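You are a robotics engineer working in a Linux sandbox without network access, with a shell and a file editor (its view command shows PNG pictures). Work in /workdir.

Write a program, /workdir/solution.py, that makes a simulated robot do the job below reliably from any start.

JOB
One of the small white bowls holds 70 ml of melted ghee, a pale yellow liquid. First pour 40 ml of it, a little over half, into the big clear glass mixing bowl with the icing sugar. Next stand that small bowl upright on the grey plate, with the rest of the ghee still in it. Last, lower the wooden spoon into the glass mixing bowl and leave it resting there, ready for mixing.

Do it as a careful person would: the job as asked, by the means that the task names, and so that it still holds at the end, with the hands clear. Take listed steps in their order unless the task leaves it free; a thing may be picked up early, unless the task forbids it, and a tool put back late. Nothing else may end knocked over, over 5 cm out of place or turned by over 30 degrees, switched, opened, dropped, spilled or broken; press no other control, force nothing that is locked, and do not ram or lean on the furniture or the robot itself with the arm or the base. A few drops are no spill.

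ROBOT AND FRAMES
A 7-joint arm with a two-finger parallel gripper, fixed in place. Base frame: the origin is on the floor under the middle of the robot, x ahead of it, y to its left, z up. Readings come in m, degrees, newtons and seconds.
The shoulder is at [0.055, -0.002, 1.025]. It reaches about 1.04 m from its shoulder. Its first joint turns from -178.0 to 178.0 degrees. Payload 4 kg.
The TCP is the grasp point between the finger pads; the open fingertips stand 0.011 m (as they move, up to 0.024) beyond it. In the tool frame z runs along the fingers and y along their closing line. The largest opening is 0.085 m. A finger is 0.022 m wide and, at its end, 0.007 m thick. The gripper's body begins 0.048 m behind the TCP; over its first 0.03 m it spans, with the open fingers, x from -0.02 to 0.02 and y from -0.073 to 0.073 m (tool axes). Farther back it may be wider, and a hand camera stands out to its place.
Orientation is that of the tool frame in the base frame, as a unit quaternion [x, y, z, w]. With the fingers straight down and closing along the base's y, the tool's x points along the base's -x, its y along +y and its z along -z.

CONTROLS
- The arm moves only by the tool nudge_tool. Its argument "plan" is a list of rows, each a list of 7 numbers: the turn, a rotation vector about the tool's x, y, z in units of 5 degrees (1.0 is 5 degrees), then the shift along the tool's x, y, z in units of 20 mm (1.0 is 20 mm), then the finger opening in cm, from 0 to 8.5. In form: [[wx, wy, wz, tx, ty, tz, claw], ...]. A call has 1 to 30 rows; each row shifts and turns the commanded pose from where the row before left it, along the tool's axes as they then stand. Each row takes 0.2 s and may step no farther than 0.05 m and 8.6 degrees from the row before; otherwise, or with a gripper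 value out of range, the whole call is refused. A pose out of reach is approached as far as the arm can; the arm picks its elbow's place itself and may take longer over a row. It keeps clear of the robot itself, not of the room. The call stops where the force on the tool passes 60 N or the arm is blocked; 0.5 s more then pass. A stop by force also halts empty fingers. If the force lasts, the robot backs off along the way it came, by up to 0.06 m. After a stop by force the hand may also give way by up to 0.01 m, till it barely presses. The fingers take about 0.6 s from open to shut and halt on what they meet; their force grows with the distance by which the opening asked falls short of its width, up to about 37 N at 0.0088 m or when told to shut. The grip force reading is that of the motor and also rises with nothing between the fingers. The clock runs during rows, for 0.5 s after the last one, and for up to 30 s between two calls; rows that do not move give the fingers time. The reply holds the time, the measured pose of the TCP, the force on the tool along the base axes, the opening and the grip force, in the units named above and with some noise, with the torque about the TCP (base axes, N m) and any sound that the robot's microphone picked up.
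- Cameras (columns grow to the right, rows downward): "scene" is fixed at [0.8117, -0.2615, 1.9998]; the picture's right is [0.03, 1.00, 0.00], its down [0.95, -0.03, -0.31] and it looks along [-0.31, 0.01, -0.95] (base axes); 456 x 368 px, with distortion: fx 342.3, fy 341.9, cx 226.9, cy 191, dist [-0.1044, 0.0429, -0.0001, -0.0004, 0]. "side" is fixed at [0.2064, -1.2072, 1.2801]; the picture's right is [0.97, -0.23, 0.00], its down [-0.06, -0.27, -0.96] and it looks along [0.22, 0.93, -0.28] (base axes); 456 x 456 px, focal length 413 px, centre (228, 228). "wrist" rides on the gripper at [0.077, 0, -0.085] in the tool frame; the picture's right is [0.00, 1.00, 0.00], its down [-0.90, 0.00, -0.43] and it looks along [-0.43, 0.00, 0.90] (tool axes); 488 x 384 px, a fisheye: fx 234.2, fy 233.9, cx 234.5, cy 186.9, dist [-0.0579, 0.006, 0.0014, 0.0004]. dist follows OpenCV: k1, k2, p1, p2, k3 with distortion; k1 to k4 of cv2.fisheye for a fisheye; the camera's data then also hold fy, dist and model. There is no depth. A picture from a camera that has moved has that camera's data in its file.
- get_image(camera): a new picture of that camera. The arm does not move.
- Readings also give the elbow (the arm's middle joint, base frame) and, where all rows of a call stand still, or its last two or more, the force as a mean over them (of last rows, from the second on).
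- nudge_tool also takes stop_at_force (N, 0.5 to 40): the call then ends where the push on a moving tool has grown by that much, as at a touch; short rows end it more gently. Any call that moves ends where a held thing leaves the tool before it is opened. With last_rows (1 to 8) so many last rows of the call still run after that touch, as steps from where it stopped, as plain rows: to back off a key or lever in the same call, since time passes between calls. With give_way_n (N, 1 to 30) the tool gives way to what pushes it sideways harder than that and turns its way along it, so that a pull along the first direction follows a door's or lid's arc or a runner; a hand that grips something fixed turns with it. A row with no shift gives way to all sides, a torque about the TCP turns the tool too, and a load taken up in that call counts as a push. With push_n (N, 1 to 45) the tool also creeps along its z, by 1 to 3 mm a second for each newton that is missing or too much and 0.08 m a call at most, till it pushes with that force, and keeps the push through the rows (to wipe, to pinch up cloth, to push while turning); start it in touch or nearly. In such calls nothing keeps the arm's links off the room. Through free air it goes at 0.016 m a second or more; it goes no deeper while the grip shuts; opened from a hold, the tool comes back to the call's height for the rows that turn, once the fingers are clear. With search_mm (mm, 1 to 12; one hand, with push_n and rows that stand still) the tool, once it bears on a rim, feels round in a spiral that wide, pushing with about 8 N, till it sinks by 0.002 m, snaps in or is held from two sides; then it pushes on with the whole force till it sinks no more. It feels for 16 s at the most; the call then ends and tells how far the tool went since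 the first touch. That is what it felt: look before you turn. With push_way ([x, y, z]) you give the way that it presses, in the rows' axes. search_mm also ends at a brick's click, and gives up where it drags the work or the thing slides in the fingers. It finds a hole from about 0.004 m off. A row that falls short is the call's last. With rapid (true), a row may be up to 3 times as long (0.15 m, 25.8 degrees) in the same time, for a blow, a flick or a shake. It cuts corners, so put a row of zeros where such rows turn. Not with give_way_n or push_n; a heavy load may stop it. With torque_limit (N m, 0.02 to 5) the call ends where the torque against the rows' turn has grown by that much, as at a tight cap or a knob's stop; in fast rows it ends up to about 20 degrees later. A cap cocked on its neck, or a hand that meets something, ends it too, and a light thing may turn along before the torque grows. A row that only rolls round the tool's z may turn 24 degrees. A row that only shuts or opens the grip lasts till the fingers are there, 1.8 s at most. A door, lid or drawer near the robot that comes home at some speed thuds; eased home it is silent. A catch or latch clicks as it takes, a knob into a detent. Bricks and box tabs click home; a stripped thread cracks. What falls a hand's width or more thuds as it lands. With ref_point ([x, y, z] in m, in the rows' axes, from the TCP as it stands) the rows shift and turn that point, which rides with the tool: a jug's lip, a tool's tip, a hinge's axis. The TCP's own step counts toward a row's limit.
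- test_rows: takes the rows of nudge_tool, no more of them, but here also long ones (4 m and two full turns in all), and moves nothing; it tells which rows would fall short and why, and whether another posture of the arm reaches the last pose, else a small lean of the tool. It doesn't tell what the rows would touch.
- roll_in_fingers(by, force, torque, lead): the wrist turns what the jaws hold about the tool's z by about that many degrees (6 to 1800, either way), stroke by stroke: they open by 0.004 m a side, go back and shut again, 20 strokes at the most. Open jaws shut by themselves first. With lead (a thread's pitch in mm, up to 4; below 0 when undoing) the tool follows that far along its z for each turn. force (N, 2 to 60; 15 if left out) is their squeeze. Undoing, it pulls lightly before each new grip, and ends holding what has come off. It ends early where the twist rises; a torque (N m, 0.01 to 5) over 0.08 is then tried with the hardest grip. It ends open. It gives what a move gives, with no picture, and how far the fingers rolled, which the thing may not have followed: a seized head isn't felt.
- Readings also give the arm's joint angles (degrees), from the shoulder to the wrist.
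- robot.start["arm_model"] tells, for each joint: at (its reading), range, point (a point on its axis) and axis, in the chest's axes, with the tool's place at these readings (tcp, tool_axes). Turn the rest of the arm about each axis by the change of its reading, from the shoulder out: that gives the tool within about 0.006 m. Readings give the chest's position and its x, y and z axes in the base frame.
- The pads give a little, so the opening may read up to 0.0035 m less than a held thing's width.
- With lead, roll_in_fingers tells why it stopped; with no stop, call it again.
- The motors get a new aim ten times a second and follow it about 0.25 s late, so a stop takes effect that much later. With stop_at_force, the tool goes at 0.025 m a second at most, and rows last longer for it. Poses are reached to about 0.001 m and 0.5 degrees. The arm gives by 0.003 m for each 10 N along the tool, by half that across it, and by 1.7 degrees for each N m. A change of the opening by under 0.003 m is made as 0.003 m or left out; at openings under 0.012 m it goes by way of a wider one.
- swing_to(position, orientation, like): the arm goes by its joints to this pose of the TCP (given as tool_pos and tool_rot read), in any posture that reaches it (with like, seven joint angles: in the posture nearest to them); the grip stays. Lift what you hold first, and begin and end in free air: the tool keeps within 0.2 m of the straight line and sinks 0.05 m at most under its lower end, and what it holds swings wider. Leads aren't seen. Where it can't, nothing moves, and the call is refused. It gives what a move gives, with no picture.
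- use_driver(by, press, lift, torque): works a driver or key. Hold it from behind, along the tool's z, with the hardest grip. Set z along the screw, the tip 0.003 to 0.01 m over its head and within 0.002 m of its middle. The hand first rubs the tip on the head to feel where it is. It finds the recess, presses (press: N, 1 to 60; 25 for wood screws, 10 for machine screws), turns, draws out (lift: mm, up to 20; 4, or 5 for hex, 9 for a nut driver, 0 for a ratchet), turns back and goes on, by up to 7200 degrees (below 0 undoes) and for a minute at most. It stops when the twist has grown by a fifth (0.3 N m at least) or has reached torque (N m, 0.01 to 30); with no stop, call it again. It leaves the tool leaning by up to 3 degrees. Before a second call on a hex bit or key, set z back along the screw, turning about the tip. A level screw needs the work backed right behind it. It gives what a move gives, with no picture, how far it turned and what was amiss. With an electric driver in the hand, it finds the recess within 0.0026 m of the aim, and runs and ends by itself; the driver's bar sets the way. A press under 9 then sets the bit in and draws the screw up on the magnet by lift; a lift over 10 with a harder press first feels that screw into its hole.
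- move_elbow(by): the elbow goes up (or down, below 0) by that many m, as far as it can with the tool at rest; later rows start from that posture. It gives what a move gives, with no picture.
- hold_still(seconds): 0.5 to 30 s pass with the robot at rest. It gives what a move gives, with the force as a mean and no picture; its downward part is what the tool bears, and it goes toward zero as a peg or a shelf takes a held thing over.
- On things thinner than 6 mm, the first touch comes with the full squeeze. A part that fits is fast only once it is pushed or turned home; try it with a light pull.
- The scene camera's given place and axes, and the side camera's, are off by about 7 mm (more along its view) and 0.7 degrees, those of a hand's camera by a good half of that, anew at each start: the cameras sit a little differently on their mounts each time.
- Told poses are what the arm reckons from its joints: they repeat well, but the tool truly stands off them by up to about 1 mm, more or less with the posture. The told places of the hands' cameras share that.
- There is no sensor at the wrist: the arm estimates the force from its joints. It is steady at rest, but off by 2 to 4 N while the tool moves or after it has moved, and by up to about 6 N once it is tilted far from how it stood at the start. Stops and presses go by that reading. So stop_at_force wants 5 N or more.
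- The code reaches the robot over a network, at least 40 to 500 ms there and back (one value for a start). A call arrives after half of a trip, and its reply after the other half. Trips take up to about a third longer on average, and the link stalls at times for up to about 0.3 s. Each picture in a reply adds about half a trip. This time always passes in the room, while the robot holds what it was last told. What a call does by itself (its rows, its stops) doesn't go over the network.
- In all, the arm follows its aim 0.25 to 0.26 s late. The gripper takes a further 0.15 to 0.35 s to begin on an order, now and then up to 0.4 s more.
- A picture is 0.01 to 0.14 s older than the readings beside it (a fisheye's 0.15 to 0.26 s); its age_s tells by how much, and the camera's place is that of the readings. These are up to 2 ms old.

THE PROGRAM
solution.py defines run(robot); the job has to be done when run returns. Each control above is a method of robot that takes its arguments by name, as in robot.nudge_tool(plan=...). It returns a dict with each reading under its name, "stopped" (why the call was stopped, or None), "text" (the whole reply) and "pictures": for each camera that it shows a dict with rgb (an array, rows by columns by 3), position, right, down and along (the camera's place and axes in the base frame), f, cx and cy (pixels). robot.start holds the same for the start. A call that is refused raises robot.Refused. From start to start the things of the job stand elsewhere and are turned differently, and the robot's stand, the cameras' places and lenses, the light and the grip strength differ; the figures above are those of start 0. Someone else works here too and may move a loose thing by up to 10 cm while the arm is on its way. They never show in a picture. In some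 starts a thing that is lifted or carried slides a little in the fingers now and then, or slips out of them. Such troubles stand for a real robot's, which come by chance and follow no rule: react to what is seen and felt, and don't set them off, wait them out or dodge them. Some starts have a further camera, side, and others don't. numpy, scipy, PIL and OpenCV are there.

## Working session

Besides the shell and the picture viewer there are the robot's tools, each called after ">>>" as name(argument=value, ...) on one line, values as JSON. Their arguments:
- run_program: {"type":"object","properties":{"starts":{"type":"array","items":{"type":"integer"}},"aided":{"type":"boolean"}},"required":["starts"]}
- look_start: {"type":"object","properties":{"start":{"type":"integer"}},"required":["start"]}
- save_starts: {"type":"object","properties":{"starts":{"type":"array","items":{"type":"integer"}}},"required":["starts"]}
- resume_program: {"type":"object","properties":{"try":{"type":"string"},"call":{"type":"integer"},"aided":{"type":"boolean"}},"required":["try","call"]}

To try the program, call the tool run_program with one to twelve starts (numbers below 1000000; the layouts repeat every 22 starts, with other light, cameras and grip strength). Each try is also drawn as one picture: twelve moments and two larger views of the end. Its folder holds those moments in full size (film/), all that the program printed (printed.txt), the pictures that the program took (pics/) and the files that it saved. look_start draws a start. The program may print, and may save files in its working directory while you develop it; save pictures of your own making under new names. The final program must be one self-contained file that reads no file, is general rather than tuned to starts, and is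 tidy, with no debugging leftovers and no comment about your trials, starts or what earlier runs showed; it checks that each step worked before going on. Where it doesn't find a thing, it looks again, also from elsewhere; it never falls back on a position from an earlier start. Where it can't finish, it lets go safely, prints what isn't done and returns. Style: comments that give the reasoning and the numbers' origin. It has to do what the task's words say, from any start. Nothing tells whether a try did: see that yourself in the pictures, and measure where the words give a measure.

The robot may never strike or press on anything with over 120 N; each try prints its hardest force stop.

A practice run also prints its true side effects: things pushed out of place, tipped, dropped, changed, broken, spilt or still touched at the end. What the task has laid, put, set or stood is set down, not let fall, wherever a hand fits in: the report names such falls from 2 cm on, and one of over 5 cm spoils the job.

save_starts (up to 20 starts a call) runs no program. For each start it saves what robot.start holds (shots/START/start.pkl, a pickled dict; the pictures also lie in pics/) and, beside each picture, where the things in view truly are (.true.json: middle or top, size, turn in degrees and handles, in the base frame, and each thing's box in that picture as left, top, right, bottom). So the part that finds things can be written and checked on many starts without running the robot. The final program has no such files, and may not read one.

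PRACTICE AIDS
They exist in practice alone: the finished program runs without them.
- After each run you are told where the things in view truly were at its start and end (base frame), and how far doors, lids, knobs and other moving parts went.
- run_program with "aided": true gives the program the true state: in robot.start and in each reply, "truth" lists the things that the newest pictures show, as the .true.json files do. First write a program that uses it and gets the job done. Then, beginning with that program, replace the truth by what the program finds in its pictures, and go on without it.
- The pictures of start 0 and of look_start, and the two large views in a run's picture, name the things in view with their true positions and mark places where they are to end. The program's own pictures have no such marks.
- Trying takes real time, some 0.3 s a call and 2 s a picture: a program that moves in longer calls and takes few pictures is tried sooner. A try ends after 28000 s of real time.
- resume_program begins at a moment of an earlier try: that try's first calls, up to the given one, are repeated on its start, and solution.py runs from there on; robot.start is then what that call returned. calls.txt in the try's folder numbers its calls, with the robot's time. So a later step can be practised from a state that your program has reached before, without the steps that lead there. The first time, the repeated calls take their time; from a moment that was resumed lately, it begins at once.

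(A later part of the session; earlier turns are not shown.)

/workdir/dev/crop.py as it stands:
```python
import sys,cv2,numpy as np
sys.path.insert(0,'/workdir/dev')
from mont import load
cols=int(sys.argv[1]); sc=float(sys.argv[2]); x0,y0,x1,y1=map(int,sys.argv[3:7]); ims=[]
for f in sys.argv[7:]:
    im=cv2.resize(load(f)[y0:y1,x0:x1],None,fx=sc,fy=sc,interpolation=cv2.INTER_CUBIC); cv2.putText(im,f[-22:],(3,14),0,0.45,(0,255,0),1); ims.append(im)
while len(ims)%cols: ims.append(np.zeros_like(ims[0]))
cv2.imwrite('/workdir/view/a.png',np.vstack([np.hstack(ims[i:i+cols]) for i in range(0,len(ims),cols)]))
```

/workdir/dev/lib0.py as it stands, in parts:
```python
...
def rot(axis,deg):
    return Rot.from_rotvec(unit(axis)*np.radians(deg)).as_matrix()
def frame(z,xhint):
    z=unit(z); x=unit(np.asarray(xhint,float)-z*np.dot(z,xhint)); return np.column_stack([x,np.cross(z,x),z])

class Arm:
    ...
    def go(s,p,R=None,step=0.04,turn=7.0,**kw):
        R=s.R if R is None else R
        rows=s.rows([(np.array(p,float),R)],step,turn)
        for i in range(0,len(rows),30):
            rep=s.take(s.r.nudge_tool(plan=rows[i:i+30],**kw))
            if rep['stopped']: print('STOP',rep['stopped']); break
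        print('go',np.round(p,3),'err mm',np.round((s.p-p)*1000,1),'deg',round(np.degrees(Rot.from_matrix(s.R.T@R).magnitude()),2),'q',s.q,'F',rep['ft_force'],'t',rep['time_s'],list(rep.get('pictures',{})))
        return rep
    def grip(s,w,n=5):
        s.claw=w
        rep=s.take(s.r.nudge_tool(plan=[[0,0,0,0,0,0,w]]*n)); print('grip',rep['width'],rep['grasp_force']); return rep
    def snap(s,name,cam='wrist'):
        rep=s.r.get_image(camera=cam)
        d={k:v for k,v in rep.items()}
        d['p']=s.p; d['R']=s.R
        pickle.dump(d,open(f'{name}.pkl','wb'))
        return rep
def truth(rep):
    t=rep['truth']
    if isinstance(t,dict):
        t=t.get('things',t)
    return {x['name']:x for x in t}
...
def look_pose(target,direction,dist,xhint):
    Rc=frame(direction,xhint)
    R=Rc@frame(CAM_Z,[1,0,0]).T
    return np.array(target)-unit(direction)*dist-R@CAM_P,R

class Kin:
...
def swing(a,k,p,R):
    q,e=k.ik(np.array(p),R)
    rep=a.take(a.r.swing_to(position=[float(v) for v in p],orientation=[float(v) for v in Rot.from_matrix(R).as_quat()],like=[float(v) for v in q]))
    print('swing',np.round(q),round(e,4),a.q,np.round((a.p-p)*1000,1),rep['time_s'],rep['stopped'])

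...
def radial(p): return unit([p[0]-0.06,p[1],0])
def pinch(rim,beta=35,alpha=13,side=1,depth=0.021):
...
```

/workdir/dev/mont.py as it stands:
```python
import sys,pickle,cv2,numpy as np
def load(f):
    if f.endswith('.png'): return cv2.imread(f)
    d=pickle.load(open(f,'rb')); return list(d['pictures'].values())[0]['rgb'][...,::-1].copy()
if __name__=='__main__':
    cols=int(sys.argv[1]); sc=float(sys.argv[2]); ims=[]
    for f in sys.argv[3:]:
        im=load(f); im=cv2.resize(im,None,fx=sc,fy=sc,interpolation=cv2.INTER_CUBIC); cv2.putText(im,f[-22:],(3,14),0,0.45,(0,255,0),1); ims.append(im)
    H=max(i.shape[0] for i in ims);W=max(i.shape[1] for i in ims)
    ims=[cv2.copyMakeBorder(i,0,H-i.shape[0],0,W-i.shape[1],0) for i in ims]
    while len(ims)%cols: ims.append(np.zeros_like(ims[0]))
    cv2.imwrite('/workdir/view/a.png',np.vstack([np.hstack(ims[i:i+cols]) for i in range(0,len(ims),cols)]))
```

>>> run_program(starts=[0,2,6,9], aided=true)

```text
start 0: the program ran to its end; ended at 31 s after 30 calls; force stops 0; side effects: none; picture: runs/006_start0/film.png
truly, at the start (base frame, m): small bowl middle [0.826, -0.154, 0.888], turned 180.0 degrees; mixing bowl middle [0.587, -0.394, 0.919], turned -175.0 degrees; side plate middle [0.295, -0.051, 0.87], turned -19.0 degrees; wooden spoon middle [0.257, -0.504, 0.868], turned -76.0 degrees
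truly, at the end (base frame, m): small bowl middle [0.826, -0.154, 0.888], turned 180.0 degrees; mixing bowl middle [0.586, -0.393, 0.919], turned -175.0 degrees; side plate middle [0.295, -0.051, 0.87], turned -19.0 degrees; wooden spoon middle [0.546, -0.36, 0.942], turned -38.0 degrees; pinch bowl middle [0.613, -0.161, 0.881], turned -90.0 degrees; place mat middle [0.71, -0.366, 0.861], its own corners [[0.47, -0.2, 0.862], [0.47, -0.532, 0.862], [0.95, -0.533, 0.862], [0.95, -0.2, 0.862]], 100% lying open; fluted ramekin middle [0.687, -0.13, 0.879], turned -90.0 degrees; spatula middle [0.58, -0.635, 0.864], turned -8.0 degrees
mm [ 0.  -0.2 -0.1] deg 0.05 q [-37.1  28.3  -0.2  68.    0.   81.3   0.4] F [0.3, -0.8, 0.8] t 19.5 []
0.045 {'name': 'wooden spoon', 'centre': [0.506, -0.334, 1.008], 'size': [0.299, 0.048, 0.016], 'yaw': -36.0, 'tilt': 32, 'foot_top_z': [0.922, 1.094], 'handles': [[0.465, -0.303, 1.038]]} [ 0.507 -0.334  1.011]
go [ 0.481 -0.314  1.037] err mm [-0.1 -0.5 -0.1] deg 0.05 q [-37.1  28.6  -0.2  70.2   0.   78.7   0.4] F [-0.3, 0.0, 0.8] t 20.9 []
0.03 {'name': 'wooden spoon', 'centre': [0.506, -0.334, 0.994], 'size': [0.299, 0.048, 0.016], 'yaw': -36.0, 'tilt': 32, 'foot_top_z': [0.908, 1.08], 'handles': [[0.465, -0.303, 1.024]]} [ 0.507 -0.334  0.996]
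go [ 0.481 -0.314  1.022] err mm [-0.4  0.5 -0.4] deg 0.05 q [-37.   28.9  -0.1  72.6   0.   76.1   0.4] F [-0.1, -0.2, 0.9] t 22.3 []
0.015 {'name': 'wooden spoon', 'centre': [0.506, -0.333, 0.978], 'size': [0.299, 0.048, 0.016], 'yaw': -36.0, 'tilt': 32, 'foot_top_z': [0.892, 1.064], 'handles': [[0.465, -0.302, 1.008]]} [ 0.507 -0.334  0.981]
go [ 0.481 -0.314  1.007] err mm [ 0.1 -0.1  1.3] deg 0.22 q [-37.   29.3  -0.1  74.4  -0.1  73.7   0.4] F [0.0, -0.6, 3.4] t 23.6 []
0.0 {'name': 'wooden spoon', 'centre': [0.507, -0.334, 0.965], 'size': [0.299, 0.048, 0.016], 'yaw': -36.0, 'tilt': 32, 'foot_top_z': [0.879, 1.051], 'handles': [[0.466, -0.303, 0.995]]} [ 0.507 -0.334  0.966]
STOP stopped in row 2: the force on the tool changed by as much as was asked; the commanded pose now lies on the row's line, as far along as the tool got
go [ 0.481 -0.314  0.997] err mm [ 1.3 -1.1  4.9] deg 0.15 q [-37.1  29.8  -0.1  74.8  -0.2  72.9   0.6] F [1.1, -1.8, 4.6] t 25.3 []
-0.01 {'name': 'wooden spoon', 'centre': [0.508, -0.335, 0.959], 'size': [0.299, 0.048, 0.016], 'yaw': -36.0, 'tilt': 31, 'foot_top_z': [0.875, 1.043], 'handles': [[0.466, -0.304, 0.988]]} [ 0.507 -0.334  0.956]
grip 0.0296 0.0
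{'name': 'wooden spoon', 'centre': [0.546, -0.36, 0.942], 'size': [0.299, 0.048, 0.016], 'yaw': -38.0, 'tilt': 29, 'foot_top_z': [0.861, 1.023], 'handles': [[0.504, -0.328, 0.969]]}
go [ 0.48  -0.314  1.052] err mm [-0.9  0.8 -2.8] deg 0.11 q [-37.   28.1   0.2  68.6  -0.3  80.9   0.6] F [1.1, -0.7, 0.3] t 29.5 []
go [ 0.479 -0.314  1.149] err mm [ 0.2 -0.2  0.2] deg 0.11 q [-36.7  28.9   0.9  49.1  -0.7  99.7   0.8] F [-0.2, -0.5, 0.2] t 30.7 []
{'name': 'wooden spoon', 'centre': [0.546, -0.36, 0.942], 'size': [0.299, 0.048, 0.016], 'yaw': -38.0, 'tilt': 29, 'foot_top_z': [0.861, 1.023], 'handles': [[0.504, -0.328, 0.969]]}

start 2: the program crashed; ended at 14 s after 11 calls; force stops 0; side effects: wooden spoon is still touched; picture: runs/006_start2/film.png
truly, at the start (base frame, m): small bowl middle [0.803, -0.169, 0.888], turned 108.0 degrees; mixing bowl middle [0.663, -0.5, 0.919], turned -12.0 degrees; side plate middle [0.326, -0.144, 0.87], turned 89.0 degrees; wooden spoon middle [0.306, -0.521, 0.868], turned -138.0 degrees; dish of chopped pistachios middle [0.55, -0.05, 0.875], turned -90.0 degrees; pestle middle [0.53, 0.15, 0.879], turned -82.0 degrees
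truly, at the end (base frame, m): small bowl middle [0.803, -0.169, 0.888], turned 108.0 degrees; mixing bowl middle [0.663, -0.5, 0.919], turned -12.0 degrees; side plate middle [0.326, -0.144, 0.87], turned 89.0 degrees; wooden spoon middle [0.306, -0.522, 1.115], turned -138.0 degrees; pinch bowl middle [0.613, -0.261, 0.881], turned -90.0 degrees; spatula middle [0.58, -0.735, 0.864], turned -8.0 degrees
swing [-44.  35.   0.  55.  30.  93. -93.] 0.0 [-43.1  34.7   2.7  54.2  28.3  92.5 -91.8] [ 0.2  0.2 -0.2] 4.6 None
go [ 0.342 -0.489  0.948] err mm [-0.2 -1.1  0.5] deg 0.31 q [ -42.5   39.5    3.2   75.6   30.3   69.3 -105. ] F [-1.8, -0.5, 2.9] t 6.5 []
{'name': 'wooden spoon', 'centre': [0.306, -0.521, 0.868], 'size': [0.299, 0.048, 0.016], 'yaw': -138.0, 'tilt': 0, 'foot_top_z': [0.86, 0.876], 'handles': [[0.35, -0.482, 0.866]]}
go [ 0.342 -0.489  0.908] err mm [ 0.3  0.2 -0.9] deg 0.21 q [ -42.1   42.1    4.    78.8   30.4   64.1 -107.4] F [-0.4, 0.7, 3.8] t 7.9 []
go [ 0.342 -0.489  0.888] err mm [-0.5  0.2  0.3] deg 0.2 q [ -41.6   43.5    4.7   80.1   30.9   61.8 -109. ] F [-1.0, 1.1, 3.2] t 9.4 []
grip 0.0122 24.2
go [ 0.342 -0.489  1.138] err mm [ 0.5 -0.6  0. ] deg 0.21 q [-43.1  34.8   2.9  48.5  28.4  97.  -88.9] F [-0.9, 0.3, 2.1] t 13.6 []
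{'name': 'wooden spoon', 'centre': [0.306, -0.522, 1.115], 'size': [0.299, 0.048, 0.016], 'yaw': -138.0, 'tilt': 4, 'foot_top_z': [1.099, 1.131], 'handles': [[0.351, -0.482, 1.116]]}
Traceback (most recent call last):
  File "solution.py", line 144, in run
    swing(a,k,p+Z*0.15,R); print(truth(a.snap('s4'))['wooden spoon'])
    ~~~~~^^^^^^^^^^^^^^^^
  File "solution.py", line 84, in swing
    rep=a.take(a.r.swing_to(position=[float(v) for v in p],orientation=[float(v) for v in Rot.from_matrix(R).as_quat()],like=[float(v) for v in q]))
               ~~~~~~~~~~~~^^^^^^^^^^^^^^^^^^^^^^^^^^^^^^^^^^^^^^^^^^^^^^^^^^^^^^^^^^^^^^^^^^^^^^^^^^^^^^^^^^^^^^^^^^^^^^^^^^^^^^^^^^^^^^^^^^^^^^^^
Refused: it found no way there; nothing moved

start 6: the program crashed; ended at 0 s after 1 calls; force stops 0; side effects: none; picture: runs/006_start6/film.png
truly, at the start (base frame, m): small bowl middle [0.83, -0.223, 0.888], turned -93.0 degrees; mixing bowl middle [0.65, -0.45, 0.919], turned -90.0 degrees; side plate middle [0.354, -0.139, 0.87], turned 72.0 degrees; wooden spoon middle [0.263, -0.673, 0.868], turned 71.0 degrees; pestle middle [0.53, 0.15, 0.879], turned -82.0 degrees; dish of chopped pistachios middle [0.55, -0.05, 0.875], turned -90.0 degrees
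truly, at the end (base frame, m): small bowl middle [0.83, -0.223, 0.888], turned -93.0 degrees; mixing bowl middle [0.65, -0.45, 0.919], turned -90.0 degrees; side plate middle [0.354, -0.139, 0.87], turned 72.0 degrees; wooden spoon middle [0.263, -0.673, 0.868], turned 71.0 degrees; pestle middle [0.53, 0.15, 0.879], turned -82.0 degrees; dish of chopped pistachios middle [0.55, -0.05, 0.875], turned -90.0 degrees
Traceback (most recent call last):
  File "solution.py", line 133, in run
    swing(a,k,p+Z*0.22,R); T=truth(a.snap('s0'))
    ~~~~~^^^^^^^^^^^^^^^^
  File "solution.py", line 84, in swing
    rep=a.take(a.r.swing_to(position=[float(v) for v in p],orientation=[float(v) for v in Rot.from_matrix(R).as_quat()],like=[float(v) for v in q]))
               ~~~~~~~~~~~~^^^^^^^^^^^^^^^^^^^^^^^^^^^^^^^^^^^^^^^^^^^^^^^^^^^^^^^^^^^^^^^^^^^^^^^^^^^^^^^^^^^^^^^^^^^^^^^^^^^^^^^^^^^^^^^^^^^^^^^^
Refused: it found no way there; nothing moved

start 9: the program crashed; ended at 0 s after 1 calls; force stops 0; side effects: none; picture: runs/006_start9/film.png
truly, at the start (base frame, m): small bowl middle [0.799, -0.165, 0.888], turned -78.0 degrees; mixing bowl middle [0.757, -0.452, 0.919], turned 95.0 degrees; side plate middle [0.299, -0.159, 0.87], turned -148.0 degrees; wooden spoon middle [0.406, -0.538, 0.868], turned 89.0 degrees; dish of chopped pistachios middle [0.55, 0.0, 0.875], turned -90.0 degrees; pinch bowl middle [0.613, -0.211, 0.881], turned -90.0 degrees; pestle middle [0.53, 0.2, 0.879], turned -82.0 degrees; ramekin of semolina middle [0.67, 0.01, 0.883], turned -90.0 degrees
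truly, at the end (base frame, m): small bowl middle [0.799, -0.165, 0.888], turned -78.0 degrees; mixing bowl middle [0.757, -0.452, 0.919], turned 95.0 degrees; side plate middle [0.299, -0.159, 0.87], turned -148.0 degrees; wooden spoon middle [0.406, -0.538, 0.868], turned 89.0 degrees; dish of chopped pistachios middle [0.55, 0.0, 0.875], turned -90.0 degrees; pinch bowl middle [0.613, -0.211, 0.881], turned -90.0 degrees; pestle middle [0.53, 0.2, 0.879], turned -82.0 degrees; ramekin of semolina middle [0.67, 0.01, 0.883], turned -90.0 degrees
Traceback (most recent call last):
  File "solution.py", line 133, in run
    swing(a,k,p+Z*0.22,R); T=truth(a.snap('s0'))
    ~~~~~^^^^^^^^^^^^^^^^
  File "solution.py", line 84, in swing
    rep=a.take(a.r.swing_to(position=[float(v) for v in p],orientation=[float(v) for v in Rot.from_matrix(R).as_quat()],like=[float(v) for v in q]))
               ~~~~~~~~~~~~^^^^^^^^^^^^^^^^^^^^^^^^^^^^^^^^^^^^^^^^^^^^^^^^^^^^^^^^^^^^^^^^^^^^^^^^^^^^^^^^^^^^^^^^^^^^^^^^^^^^^^^^^^^^^^^^^^^^^^^^
Refused: it found no way there; nothing moved
```

```bash
cd /workdir/runs/006_start0; python3 ../../dev/mont.py 4 1 s0.pkl s1.pkl s3.pkl s4.pkl d-0.01.pkl s6.pkl side.pkl side2.pkl
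```

```text
(no output)
```

View /workdir/view/a.png

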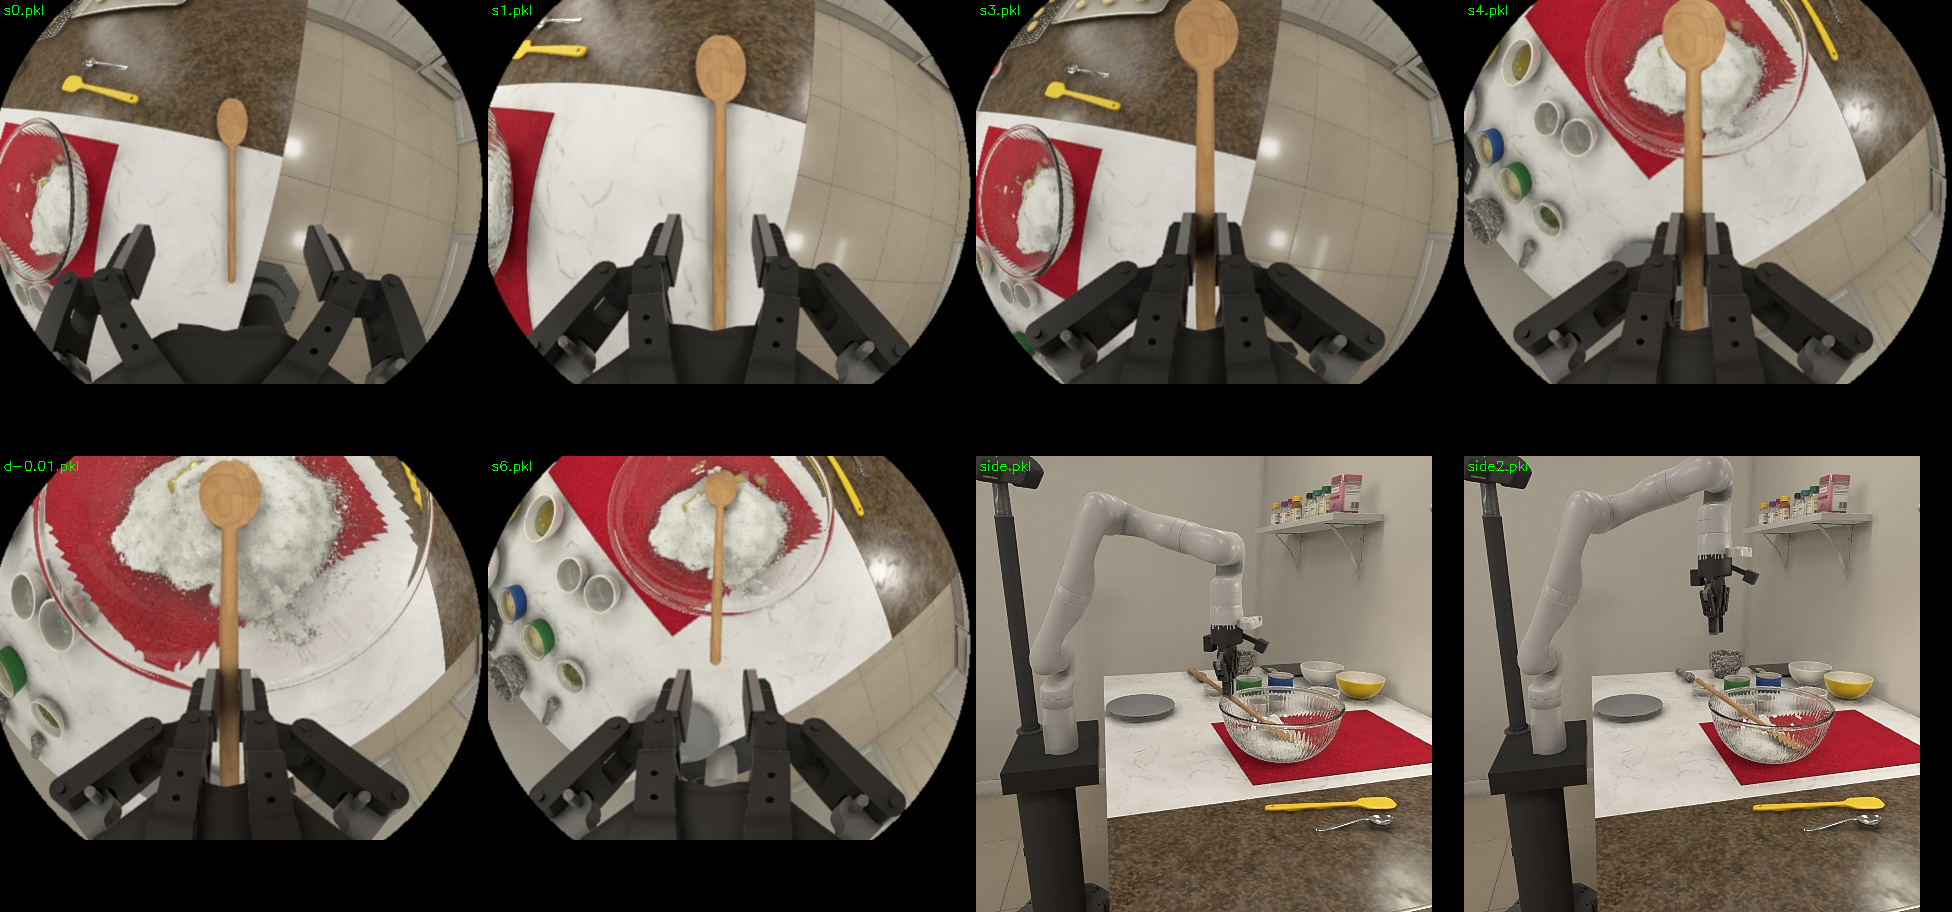

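```bash
cd /workdir; cat > dev/e4.py <<'EOF'
def run(robot):
    a=Arm(robot); k=Kin(robot.start)
    T=truth(robot.start)
    def rimof(T):
        t=T['small bowl']; return np.array([*t['centre'][:2],t['foot_top_z'][1]])
    b=rimof(T); m=np.array(T['mixing bowl']['centre'])
    u=radial(b)
    p,R=look_pose(b,u*0.34-Z*0.94,0.3,u)
    swing(a,k,p,R); T=truth(a.snap('v0')); b=rimof(T)
    sc=np.array(T['kitchen scale']['centre']); print(T['kitchen scale'])
    spot=np.array([sc[0]-0.012,sc[1]-0.01,0.878+0.056])
    def views(b,tag):
        u=radial(b)
        for i,(tilt,dist) in enumerate([(28,0.22),(20,0.16)]):
            p,R=look_pose(b,u*np.sin(np.radians(tilt))-Z*np.cos(np.radians(tilt)),dist,u); a.go(p,R); T=truth(a.snap(f'{tag}_{i}'))
        print(tag,T['small bowl']); return rimof(T)
    def pick(b,tag):
        p,R,er=pinch(b); a.claw=3.2
        a.go(p+Z*0.035,R); a.go(p,R,step=0.01); a.snap(tag+'_open'); a.grip(0,1)
        B=frame(Z,-er); H=(a.R.T@B,a.R.T@(b-a.p),er)
        a.go(a.p+Z*(1.055-b[2]),step=0.012); return H
    def put(H):
        p,R,er=pinch(spot); B=frame(Z,-er); R=B@H[0].T; p=spot-R@H[1]
        a.go(p+Z*0.11,R,step=0.025,turn=4); a.go(p+Z*0.015,R,step=0.015); a.go(p-Z*0.002,R,step=0.005,stop_at_force=5)
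        a.grip(3.2,1); a.go(a.p+Z*0.045); a.claw=8.5
    def pose(H,th,h):
        u=radial(m); lipdir=rot(Z,-75-th*0.3)@u
        B=frame(Z,lipdir)@rot([0,1,0],th)
        c=np.array([m[0],m[1],h])-B[:,0]*0.046
        R=B@H[0].T
        return c-R@H[1],R
    b=views(b,'c0'); H=pick(b,'g0'); a.snap('h0'); put(H); b=views(spot,'w0')
    for i,th in enumerate((42,48,54,95),1):
        H=pick(b,f'g{i}')
        a.go(*pose(H,0,1.05),step=0.025,turn=4); m=np.array(truth(a.snap(f'pre{i}'))['mixing bowl']['centre'])
        a.go(*pose(H,th-10,1.01),step=0.015,turn=4); a.go(*pose(H,th,1.01),turn=1.5); robot.hold_still(seconds=2); print(th,truth(a.snap(f't{i}'))['small bowl'])
        a.go(*pose(H,0,1.05),step=0.015,turn=4); robot.hold_still(seconds=1); a.snap(f'post{i}')
        put(H); b=views(spot,f'w{i}')
EOF
cat dev/lib0.py dev/e4.py > solution.py
```

```text
(no output)
```

>>> run_program(starts=[0,22,11], aided=true)

```text
start 0: the program crashed; ended at 6 s after 2 calls; force stops 0; side effects: none; picture: runs/007_start0/film.png
truly, at the start (base frame, m): small bowl middle [0.826, -0.154, 0.888], turned 180.0 degrees; mixing bowl middle [0.587, -0.394, 0.919], turned -175.0 degrees; side plate middle [0.295, -0.051, 0.87], turned -19.0 degrees; wooden spoon middle [0.257, -0.504, 0.868], turned -76.0 degrees
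truly, at the end (base frame, m): small bowl middle [0.826, -0.154, 0.888], turned 180.0 degrees; mixing bowl middle [0.587, -0.394, 0.919], turned -175.0 degrees; side plate middle [0.295, -0.051, 0.87], turned -19.0 degrees; wooden spoon middle [0.257, -0.504, 0.868], turned -76.0 degrees; fluted ramekin middle [0.687, -0.13, 0.879], turned -90.0 degrees; pinch bowl middle [0.613, -0.161, 0.881], turned -90.0 degrees; ramekin of semolina middle [0.67, 0.06, 0.883], turned -90.0 degrees; ramekin of gram flour middle [0.79, 0.07, 0.883], turned -90.0 degrees; place mat middle [0.71, -0.366, 0.861], its own corners [[0.47, -0.2, 0.862], [0.47, -0.532, 0.862], [0.95, -0.533, 0.862], [0.95, -0.2, 0.862]], 100% lying open; clean bowl middle [0.995, -0.085, 0.894], turned -90.0 degrees; dish of chopped pistachios middle [0.55, 0.05, 0.875], turned -90.0 degrees; bowl of flour middle [0.95, 0.08, 0.894], turned -90.0 degrees; kitchen scale tare button middle [0.834, 0.195, 0.879], slid to -0.0 (shut 0.0, open 0.002); mortar middle [0.69, 0.25, 0.905], turned -90.0 degrees
truly, parts that move: kitchen scale tare button slides from 0 (shut) to 2 (open) mm: -0 at the start, -0 to -0 on the way, -0 at the end
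swing [-12.  24.  -0.  86.  -0.  24.   0.] 0.0 [-12.5  24.   -1.4  86.2   1.4  24.5  -0.8] [ 0.4 -0.2 -0.2] 5.8 None
Traceback (most recent call last):
  File "solution.py", line 134, in run
    sc=np.array(T['kitchen scale']['centre']); print(T['kitchen scale'])
                ~^^^^^^^^^^^^^^^^^
KeyError: 'kitchen scale'

start 22: the program crashed; ended at 7 s after 2 calls; force stops 0; side effects: none; picture: runs/007_start22/film.png
truly, at the start (base frame, m): small bowl middle [0.826, -0.154, 0.888], turned 180.0 degrees; mixing bowl middle [0.587, -0.394, 0.919], turned -175.0 degrees; side plate middle [0.295, -0.051, 0.87], turned -19.0 degrees; wooden spoon middle [0.257, -0.504, 0.868], turned -76.0 degrees
truly, at the end (base frame, m): small bowl middle [0.826, -0.154, 0.888], turned 180.0 degrees; mixing bowl middle [0.587, -0.394, 0.919], turned -175.0 degrees; side plate middle [0.295, -0.051, 0.87], turned -19.0 degrees; wooden spoon middle [0.257, -0.504, 0.868], turned -76.0 degrees; fluted ramekin middle [0.687, -0.13, 0.879], turned -90.0 degrees; pinch bowl middle [0.613, -0.161, 0.881], turned -90.0 degrees; ramekin of semolina middle [0.67, 0.06, 0.883], turned -90.0 degrees; ramekin of gram flour middle [0.79, 0.07, 0.883], turned -90.0 degrees; place mat middle [0.71, -0.366, 0.861], its own corners [[0.47, -0.199, 0.862], [0.47, -0.532, 0.862], [0.95, -0.532, 0.862], [0.95, -0.199, 0.862]], 100% lying open; clean bowl middle [0.995, -0.085, 0.894], turned -90.0 degrees; dish of chopped pistachios middle [0.55, 0.05, 0.875], turned -90.0 degrees; bowl of flour middle [0.95, 0.08, 0.894], turned -90.0 degrees; kitchen scale tare button middle [0.834, 0.195, 0.879], slid to -0.0 (shut 0.0, open 0.002); mortar middle [0.69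, 0.25, 0.905], turned -90.0 degrees
truly, parts that move: kitchen scale tare button slides from 0 (shut) to 2 (open) mm: -0 at the start, -0 to -0 on the way, -0 at the end
swing [-12.  24.  -0.  86.  -0.  24.   0.] 0.0 [-11.7  24.   -0.5  85.9   0.9  25.   -0.8] [0.1 0.2 0.3] 6.7 None
Traceback (most recent call last):
  File "solution.py", line 134, in run
    sc=np.array(T['kitchen scale']['centre']); print(T['kitchen scale'])
                ~^^^^^^^^^^^^^^^^^
KeyError: 'kitchen scale'

start 11: the program ran to its end; ended at 217 s after 113 calls; force stops 0; side effects: none; picture: runs/007_start11/film.png
truly, at the start (base frame, m): small bowl middle [0.832, -0.128, 0.888], turned -177.0 degrees; mixing bowl middle [0.588, -0.431, 0.919], turned -92.0 degrees; side plate middle [0.351, -0.057, 0.87], turned 1.0 degrees; wooden spoon middle [0.318, -0.347, 0.868], turned 114.0 degrees
truly, at the end (base frame, m): small bowl middle [0.925, 0.198, 0.906], turned -113.0 degrees; mixing bowl middle [0.588, -0.431, 0.919], turned -92.0 degrees; side plate middle [0.351, -0.057, 0.87], turned 1.0 degrees; wooden spoon middle [0.318, -0.347, 0.868], turned 114.0 degrees; kitchen scale tare button middle [0.834, 0.145, 0.879], slid to -0.0 (shut 0.0, open 0.002); kitchen scale middle [0.92, 0.2, 0.869], turned -90.0 degrees; mortar middle [0.69, 0.2, 0.905], turned -90.0 degrees; bowl of flour middle [0.95, 0.03, 0.894], turned -90.0 degrees; ramekin of gram flour middle [0.79, 0.02, 0.883], turned -90.0 degrees; ramekin of semolina middle [0.67, 0.01, 0.883], turned -90.0 degrees; pestle middle [0.53, 0.2, 0.879], turned -82.0 degrees; clean bowl middle [0.995, -0.135, 0.894], turned -90.0 degrees; dish of chopped pistachios middle [0.55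, 0.0, 0.875], turned -90.0 degrees; fluted ramekin middle [0.687, -0.18, 0.879], turned -90.0 degrees
truly, parts that move: kitchen scale tare button slides from 0 (shut) to 2 (open) mm: -0 at the start, -0 to -0 on the way, -0 at the end; utensil drawer slides from 0 (shut) to 340 (open) mm: 0 at the start, 0 to 0 on the way, 0 at the end
] deg 0.43 q [11.  38.9 -2.2 80.   3.7  7.6 -2.6] F [0.9, 1.3, -0.2] t 166.1 []
go [0.861 0.179 0.97 ] err mm [ 0.7 -0.5 -0.4] deg 0.24 q [11.7 47.7 -1.8 65.   3.5 21.8 -2.6] F [-0.3, 1.5, 0.3] t 167.8 []
w3 {'name': 'small bowl', 'centre': [0.912, 0.189, 0.906], 'size': [0.095, 0.093, 0.056], 'yaw': -124.0, 'tilt': 0, 'foot_top_z': [0.878, 0.934]}
go [0.883 0.226 0.974] err mm [ 0.4  0.2 -0.7] deg 0.23 q [14.3 57.8 -5.9 37.8  9.2 47.8 14.7] F [0.5, -0.5, -0.2] t 170.2 []
go [0.883 0.226 0.939] err mm [ 0.1 -0.4  0.2] deg 0.16 q [14.3 58.6 -5.5 42.2  9.5 42.5 13.9] F [0.6, 0.2, 1.0] t 171.7 []
grip 0.006 25.7
go [0.883 0.226 1.06 ] err mm [-0.8 -0.3 -0.5] deg 0.16 q [15.1 58.3 -5.9 20.8  8.4 64.  16.8] F [-0.5, 0.5, -1.6] t 176.5 []
go [ 0.62  -0.344  1.055] err mm [ 0.3  1.8 -1.3] deg 0.15 q [-19.5  25.   11.9  84.9   5.4  34.3   5.1] F [0.8, 1.4, -1.2] t 182.5 []
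go [ 0.586 -0.424  1.103] err mm [-0.2 -1.4  1.6] deg 0.3 q [-83.   40.3 -33.2  89.3 -76.4  45.7  41.6] F [-0.6, -0.7, -1.4] t 187.9 []
go [ 0.573 -0.434  1.102] err mm [-0.2  0.2 -0.6] deg 0.11 q [-87.7  44.6 -37.3  94.2 -87.7  47.4  51.1] F [0.7, 0.8, -0.6] t 190.1 []
95 {'name': 'small bowl', 'centre': [0.611, -0.42, 1.058], 'size': [0.095, 0.093, 0.056], 'yaw': 121.0, 'tilt': 94, 'foot_top_z': [0.994, 1.123]}
go [ 0.62  -0.344  1.055] err mm [ 0.2 -0.4  0.2] deg 0.36 q [-19.3  25.2  12.5  84.3   4.9  35.1   5.8] F [-0.6, 1.1, -0.6] t 198.9 []
go [0.879 0.227 1.049] err mm [ 1.7 -0.3 -0.4] deg 0.27 q [15.3 57.1 -5.3 25.6  8.3 60.4 16. ] F [0.0, 0.6, -2.2] t 206.9 []
go [0.879 0.227 0.954] err mm [-0.2  0.1  0.9] deg 0.23 q [14.6 57.1 -4.9 42.6  9.  43.4 14.4] F [1.6, -0.2, 0.1] t 209.1 []
STOP stopped in row 4: the force on the tool changed by as much as was asked; the commanded pose now lies on the row's line, as far along as the tool got
go [0.879 0.227 0.937] err mm [ 0.4  0.5 15.4] deg 0.41 q [14.7 57.  -4.8 43.6  9.1 42.1 14.2] F [-0.4, -0.7, -0.8] t 210.6 []
grip 0.032 0.1
go [0.877 0.228 0.996] err mm [ 0.3 -0.3  1.6] deg 0.0 q [15.2 56.  -4.7 37.2  8.9 49.9 14.5] F [1.0, -0.5, -0.9] t 213.8 []
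go [0.829 0.172 1.016] err mm [-0.6 -0.7 -0.6] deg 0.51 q [11.1 38.9 -1.9 80.4  2.6  6.9 -1.6] F [0.5, -0.4, -0.7] t 215.3 []
go [0.861 0.179 0.97 ] err mm [ 1.   0.7 -0.9] deg 0.52 q [12.  47.9 -1.3 64.4  2.2 22.6 -1.7] F [-0.3, 0.8, -0.4] t 216.8 []
w4 {'name': 'small bowl', 'centre': [0.925, 0.198, 0.906], 'size': [0.095, 0.093, 0.056], 'yaw': -113.0, 'tilt': 0, 'foot_top_z': [0.878, 0.934]}
```

```bash
cd /workdir/runs/007_start11; grep -A1 -E "STOP" printed.txt | cut -c1-150; grep -E "^(w|c|[0-9])" printed.txt | cut -c1-170; python3 ../../dev/mont.py 4 1 c0_0.pkl c0_1.pkl w0_0.pkl w1_0.pkl w2_0.pkl w3_0.pkl w4_0.pkl w1_1.pkl
```

```text
STOP stopped in row 4: the force on the tool changed by as much as was asked; the commanded pose now lies on the row's line, as far along as the tool 
go [0.878 0.227 0.938] err mm [ 0.   0.  15.5] deg 0.5 q [14.2 57.  -6.3 43.5 11.  42.5 13.2] F [0.3, 0.5, -0.8] t 71.8 []
--
STOP stopped in row 4: the force on the tool changed by as much as was asked; the commanded pose now lies on the row's line, as far along as the tool 
go [0.879 0.227 0.937] err mm [0.7 0.6 8.8] deg 0.44 q [14.6 57.7 -5.4 43.3 10.2 42.2 13.4] F [0.0, 0.3, -0.6] t 117.3 []
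--
STOP stopped in row 3: the force on the tool changed by as much as was asked; the commanded pose now lies on the row's line, as far along as the tool 
go [0.879 0.227 0.936] err mm [-0.8 -0.1 16.5] deg 0.31 q [14.5 57.4 -5.7 42.3 10.  43.7 13.4] F [-0.6, 0.1, 0.1] t 162.0 []
--
STOP stopped in row 4: the force on the tool changed by as much as was asked; the commanded pose now lies on the row's line, as far along as the tool 
go [0.879 0.227 0.937] err mm [ 0.4  0.5 15.4] deg 0.41 q [14.7 57.  -4.8 43.6  9.1 42.1 14.2] F [-0.4, -0.7, -0.8] t 210.6 []
c0 {'name': 'small bowl', 'centre': [0.832, -0.128, 0.888], 'size': [0.095, 0.093, 0.056], 'yaw': -177.0, 'tilt': 0, 'foot_top_z': [0.86, 0.916]}
w0 {'name': 'small bowl', 'centre': [0.908, 0.192, 0.906], 'size': [0.095, 0.093, 0.056], 'yaw': -152.0, 'tilt': 0, 'foot_top_z': [0.878, 0.934]}
42 {'name': 'small bowl', 'centre': [0.627, -0.39, 1.015], 'size': [0.095, 0.093, 0.056], 'yaw': 140.0, 'tilt': 42, 'foot_top_z': [0.959, 1.072]}
w1 {'name': 'small bowl', 'centre': [0.916, 0.191, 0.906], 'size': [0.095, 0.093, 0.056], 'yaw': -147.0, 'tilt': 0, 'foot_top_z': [0.878, 0.934]}
48 {'name': 'small bowl', 'centre': [0.635, -0.392, 1.019], 'size': [0.095, 0.093, 0.056], 'yaw': 137.0, 'tilt': 53, 'foot_top_z': [0.957, 1.081]}
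w2 {'name': 'small bowl', 'centre': [0.922, 0.197, 0.906], 'size': [0.095, 0.093, 0.056], 'yaw': -136.0, 'tilt': 0, 'foot_top_z': [0.878, 0.934]}
54 {'name': 'small bowl', 'centre': [0.625, -0.393, 1.029], 'size': [0.095, 0.093, 0.056], 'yaw': 149.0, 'tilt': 53, 'foot_top_z': [0.963, 1.094]}
w3 {'name': 'small bowl', 'centre': [0.912, 0.189, 0.906], 'size': [0.095, 0.093, 0.056], 'yaw': -124.0, 'tilt': 0, 'foot_top_z': [0.878, 0.934]}
95 {'name': 'small bowl', 'centre': [0.611, -0.42, 1.058], 'size': [0.095, 0.093, 0.056], 'yaw': 121.0, 'tilt': 94, 'foot_top_z': [0.994, 1.123]}
w4 {'name': 'small bowl', 'centre': [0.925, 0.198, 0.906], 'size': [0.095, 0.093, 0.056], 'yaw': -113.0, 'tilt': 0, 'foot_top_z': [0.878, 0.934]}
```

View /workdir/view/a.png

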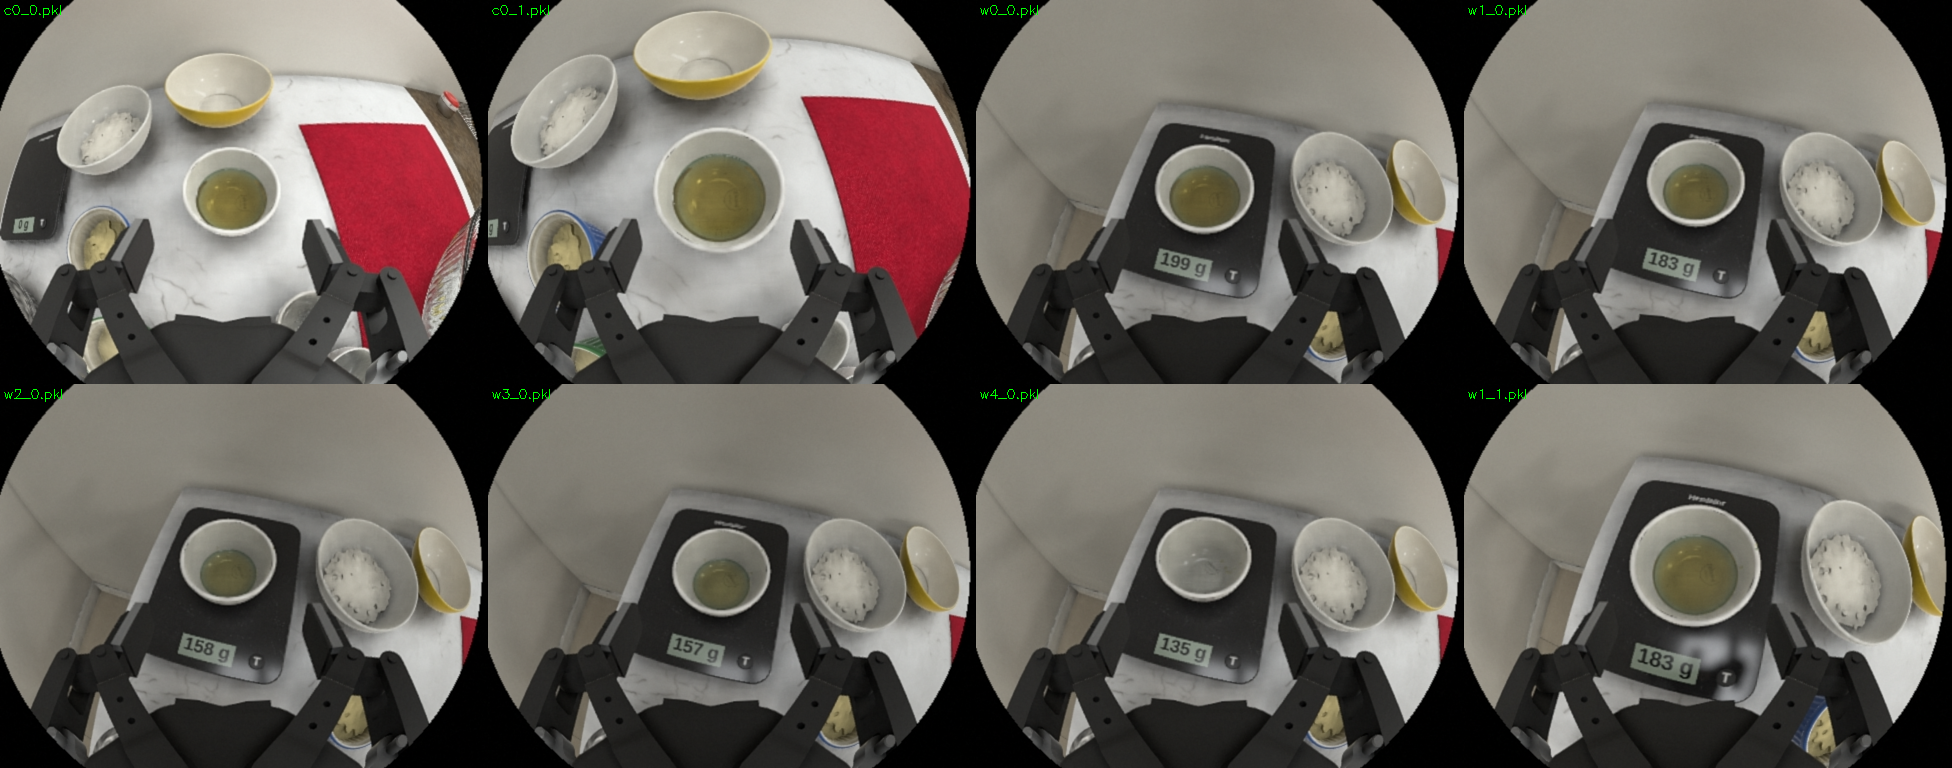

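```bash
cd /workdir/runs/007_start11; python3 - <<'EOF'
import sys; sys.path.insert(0,'/workdir/dev')
from lib0 import *
np.set_printoptions(suppress=True)
for n in ['g0_open','h0']+[x for i in (1,2,3,4) for x in (f'g{i}_open',f'pre{i}',f't{i}',f'post{i}')]:
    d=pickle.load(open(n+'.pkl','rb')); t=truth(d)['small bowl']
    print(n,(d['R'].T@(t['centre']-d['p'])*1000).round(1),t['tilt'],t['yaw'],t['foot_top_z'])
EOF
grep -E "^grip" printed.txt | tr '\n' ';'; python3 ../../dev/crop.py 5 1.8 185 130 390 330 g0_open.pkl h0.pkl pre1.pkl post1.pkl g2_open.pkl pre2.pkl t2.pkl post2.pkl pre3.pkl post3.pkl
```

```text
g0_open [-19.4  39.5  38.2] 0 -177.0 [0.86, 0.916]
h0 [-17.4  37.9  39.2] 1 -174.0 [0.998, 1.056]
g1_open [-18.8  38.5  39.2] 0 -152.0 [0.878, 0.934]
pre1 [-18.1  36.8  43.2] 3 157.0 [0.989, 1.05]
t1 [-16.4  37.   47. ] 42 140.0 [0.959, 1.072]
post1 [-15.6  36.7  46.7] 6 157.0 [0.984, 1.051]
g2_open [-18.7  37.7  38.6] 0 -147.0 [0.878, 0.934]
pre2 [-15.3  34.8  53.4] 12 161.0 [0.97, 1.049]
t2 [-14.5  34.   53.7] 53 137.0 [0.957, 1.081]
post2 [-15.4  34.4  53.3] 11 161.0 [0.973, 1.051]
g3_open [-19.3  38.1  38.2] 0 -136.0 [0.878, 0.934]
pre3 [-18.   37.3  40.6] 2 172.0 [0.994, 1.054]
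t3 [-17.9  37.   43. ] 53 149.0 [0.963, 1.094]
post3 [-18.7  37.1  45.6] 4 177.0 [0.985, 1.049]
g4_open [-18.9  38.2  38.7] 0 -124.0 [0.878, 0.934]
pre4 [-17.3  37.5  41.1] 3 -178.0 [0.989, 1.051]
t4 [-15.7  37.5  43.1] 94 121.0 [0.994, 1.123]
post4 [-13.3  36.9  49.5] 12 -175.0 [0.977, 1.058]
grip 0.006 26.0;grip 0.032 0.0;grip 0.006 26.0;grip 0.032 0.0;grip 0.0064 26.9;grip 0.032 0.1;grip 0.0064 26.6;grip 0.032 0.1;grip 0.006 25.7;grip 0.032 0.1;
```

View /workdir/view/a.png

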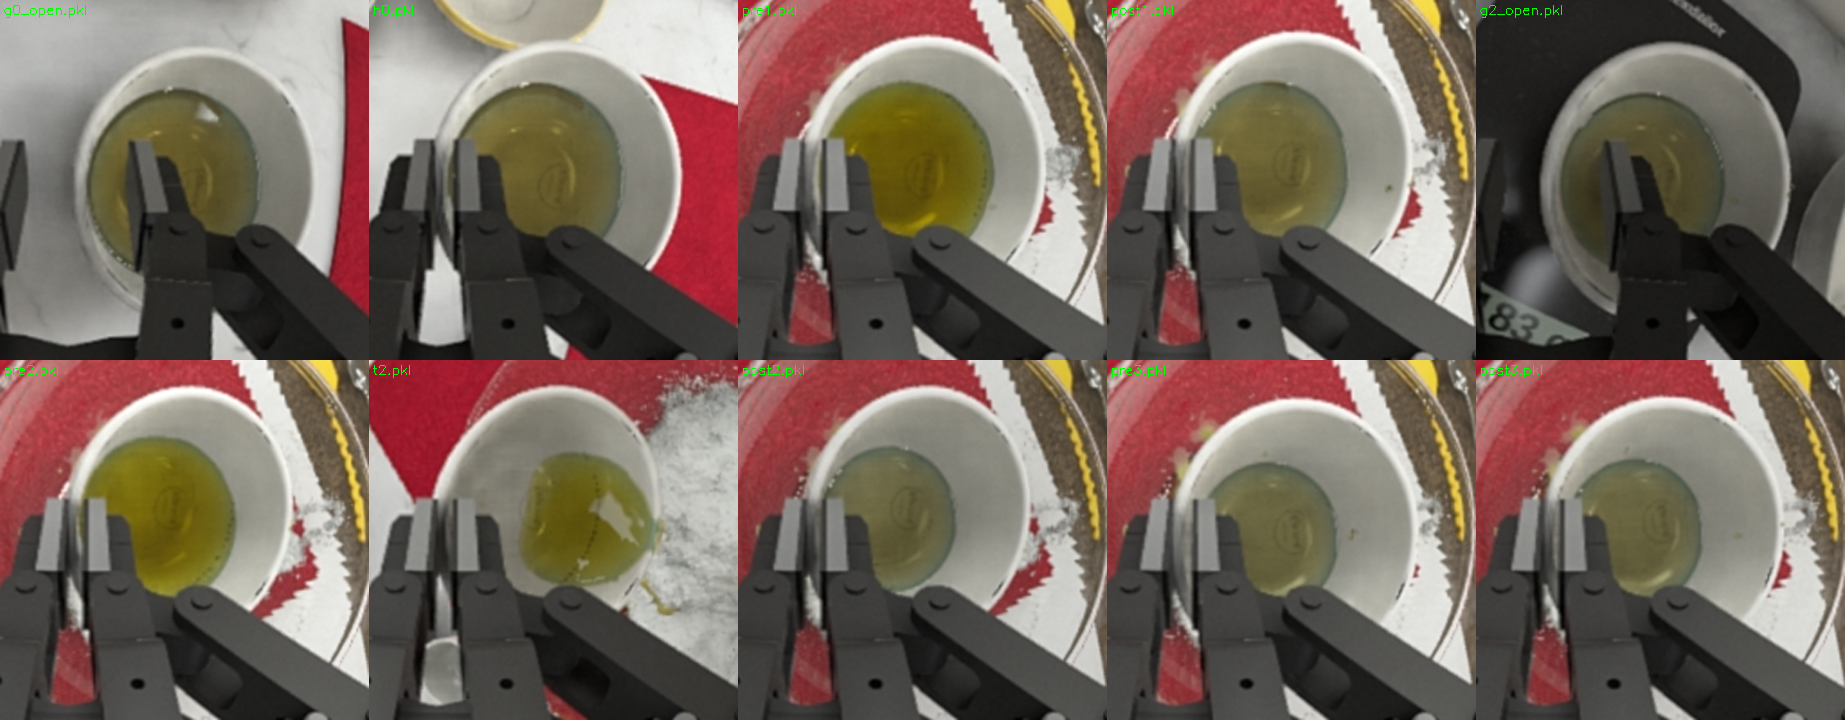

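```bash
cd /workdir; cat > dev/e5.py <<'EOF'
def run(robot):
    import io,contextlib
    a=Arm(robot); k=Kin(robot.start); log=[]
    T=truth(robot.start)
    def rimof(T):
        t=T['small bowl']; return np.array([*t['centre'][:2],t['foot_top_z'][1]])
    b=rimof(T); m=np.array(T['mixing bowl']['centre'])
    def note(tag):
        t=truth(a.rep)['small bowl']; log.append(f"{tag} t={a.rep['time_s']} {(a.R.T@(t['centre']-a.p)*1000).round(0)} tilt {t['tilt']} w {a.rep['width']} {a.rep['grasp_force']} {a.rep['stopped'] or ''}"[:110])
    with contextlib.redirect_stdout(io.StringIO()):
      try:
        u=radial(b)
        p,R=look_pose(b,u*0.5-Z*0.866,0.40,u)
        swing(a,k,p,R); b=rimof(truth(a.snap('v0')))
        p,R=look_pose(b,u*0.42-Z*0.906,0.17,u); a.go(p,R); b=rimof(truth(a.snap('v1')))
        for j,(beta,alpha,depth) in enumerate([(33,13,0.0235),(22,13,0.0235),(33,17,0.0235)]):
            p,R,er=pinch(b,beta,alpha,1,depth); a.claw=3.2
            a.go(p+Z*0.035,R); b=rimof(truth(a.rep)); p,R,er=pinch(b,beta,alpha,1,depth); a.go(p+Z*0.03,R); a.go(p,R,step=0.01); note(f'open {beta} {alpha}')
            if j==0: a.snap('open')
            a.grip(0,1); note('shut')
            a.go(p+Z*0.03,R,step=0.01); note('up')
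            top=p+Z*0.14-u*0.06; a.go(top,R,step=0.015); note('top')
            if j==0: a.snap('held')
            for i in range(3):
                a.go(top-u*0.2+np.cross(Z,u)*(-0.1),R,step=0.02); note('out'); a.go(top,R,step=0.02); note('in')
            a.go(p+Z*0.04,R,step=0.02); note('low'); a.snap(f'low{j}'); a.go(p-Z*0.002,R,step=0.005,stop_at_force=5); note('down'); a.grip(3.2,1); a.go(a.p+Z*0.04); b=rimof(truth(a.rep))
      except Exception as e: log.append(repr(e))
    open('log.txt','w').write('\n'.join(log)+'\n')
EOF
cat dev/lib0.py dev/e5.py > solution.py
```

```text
(no output)
```

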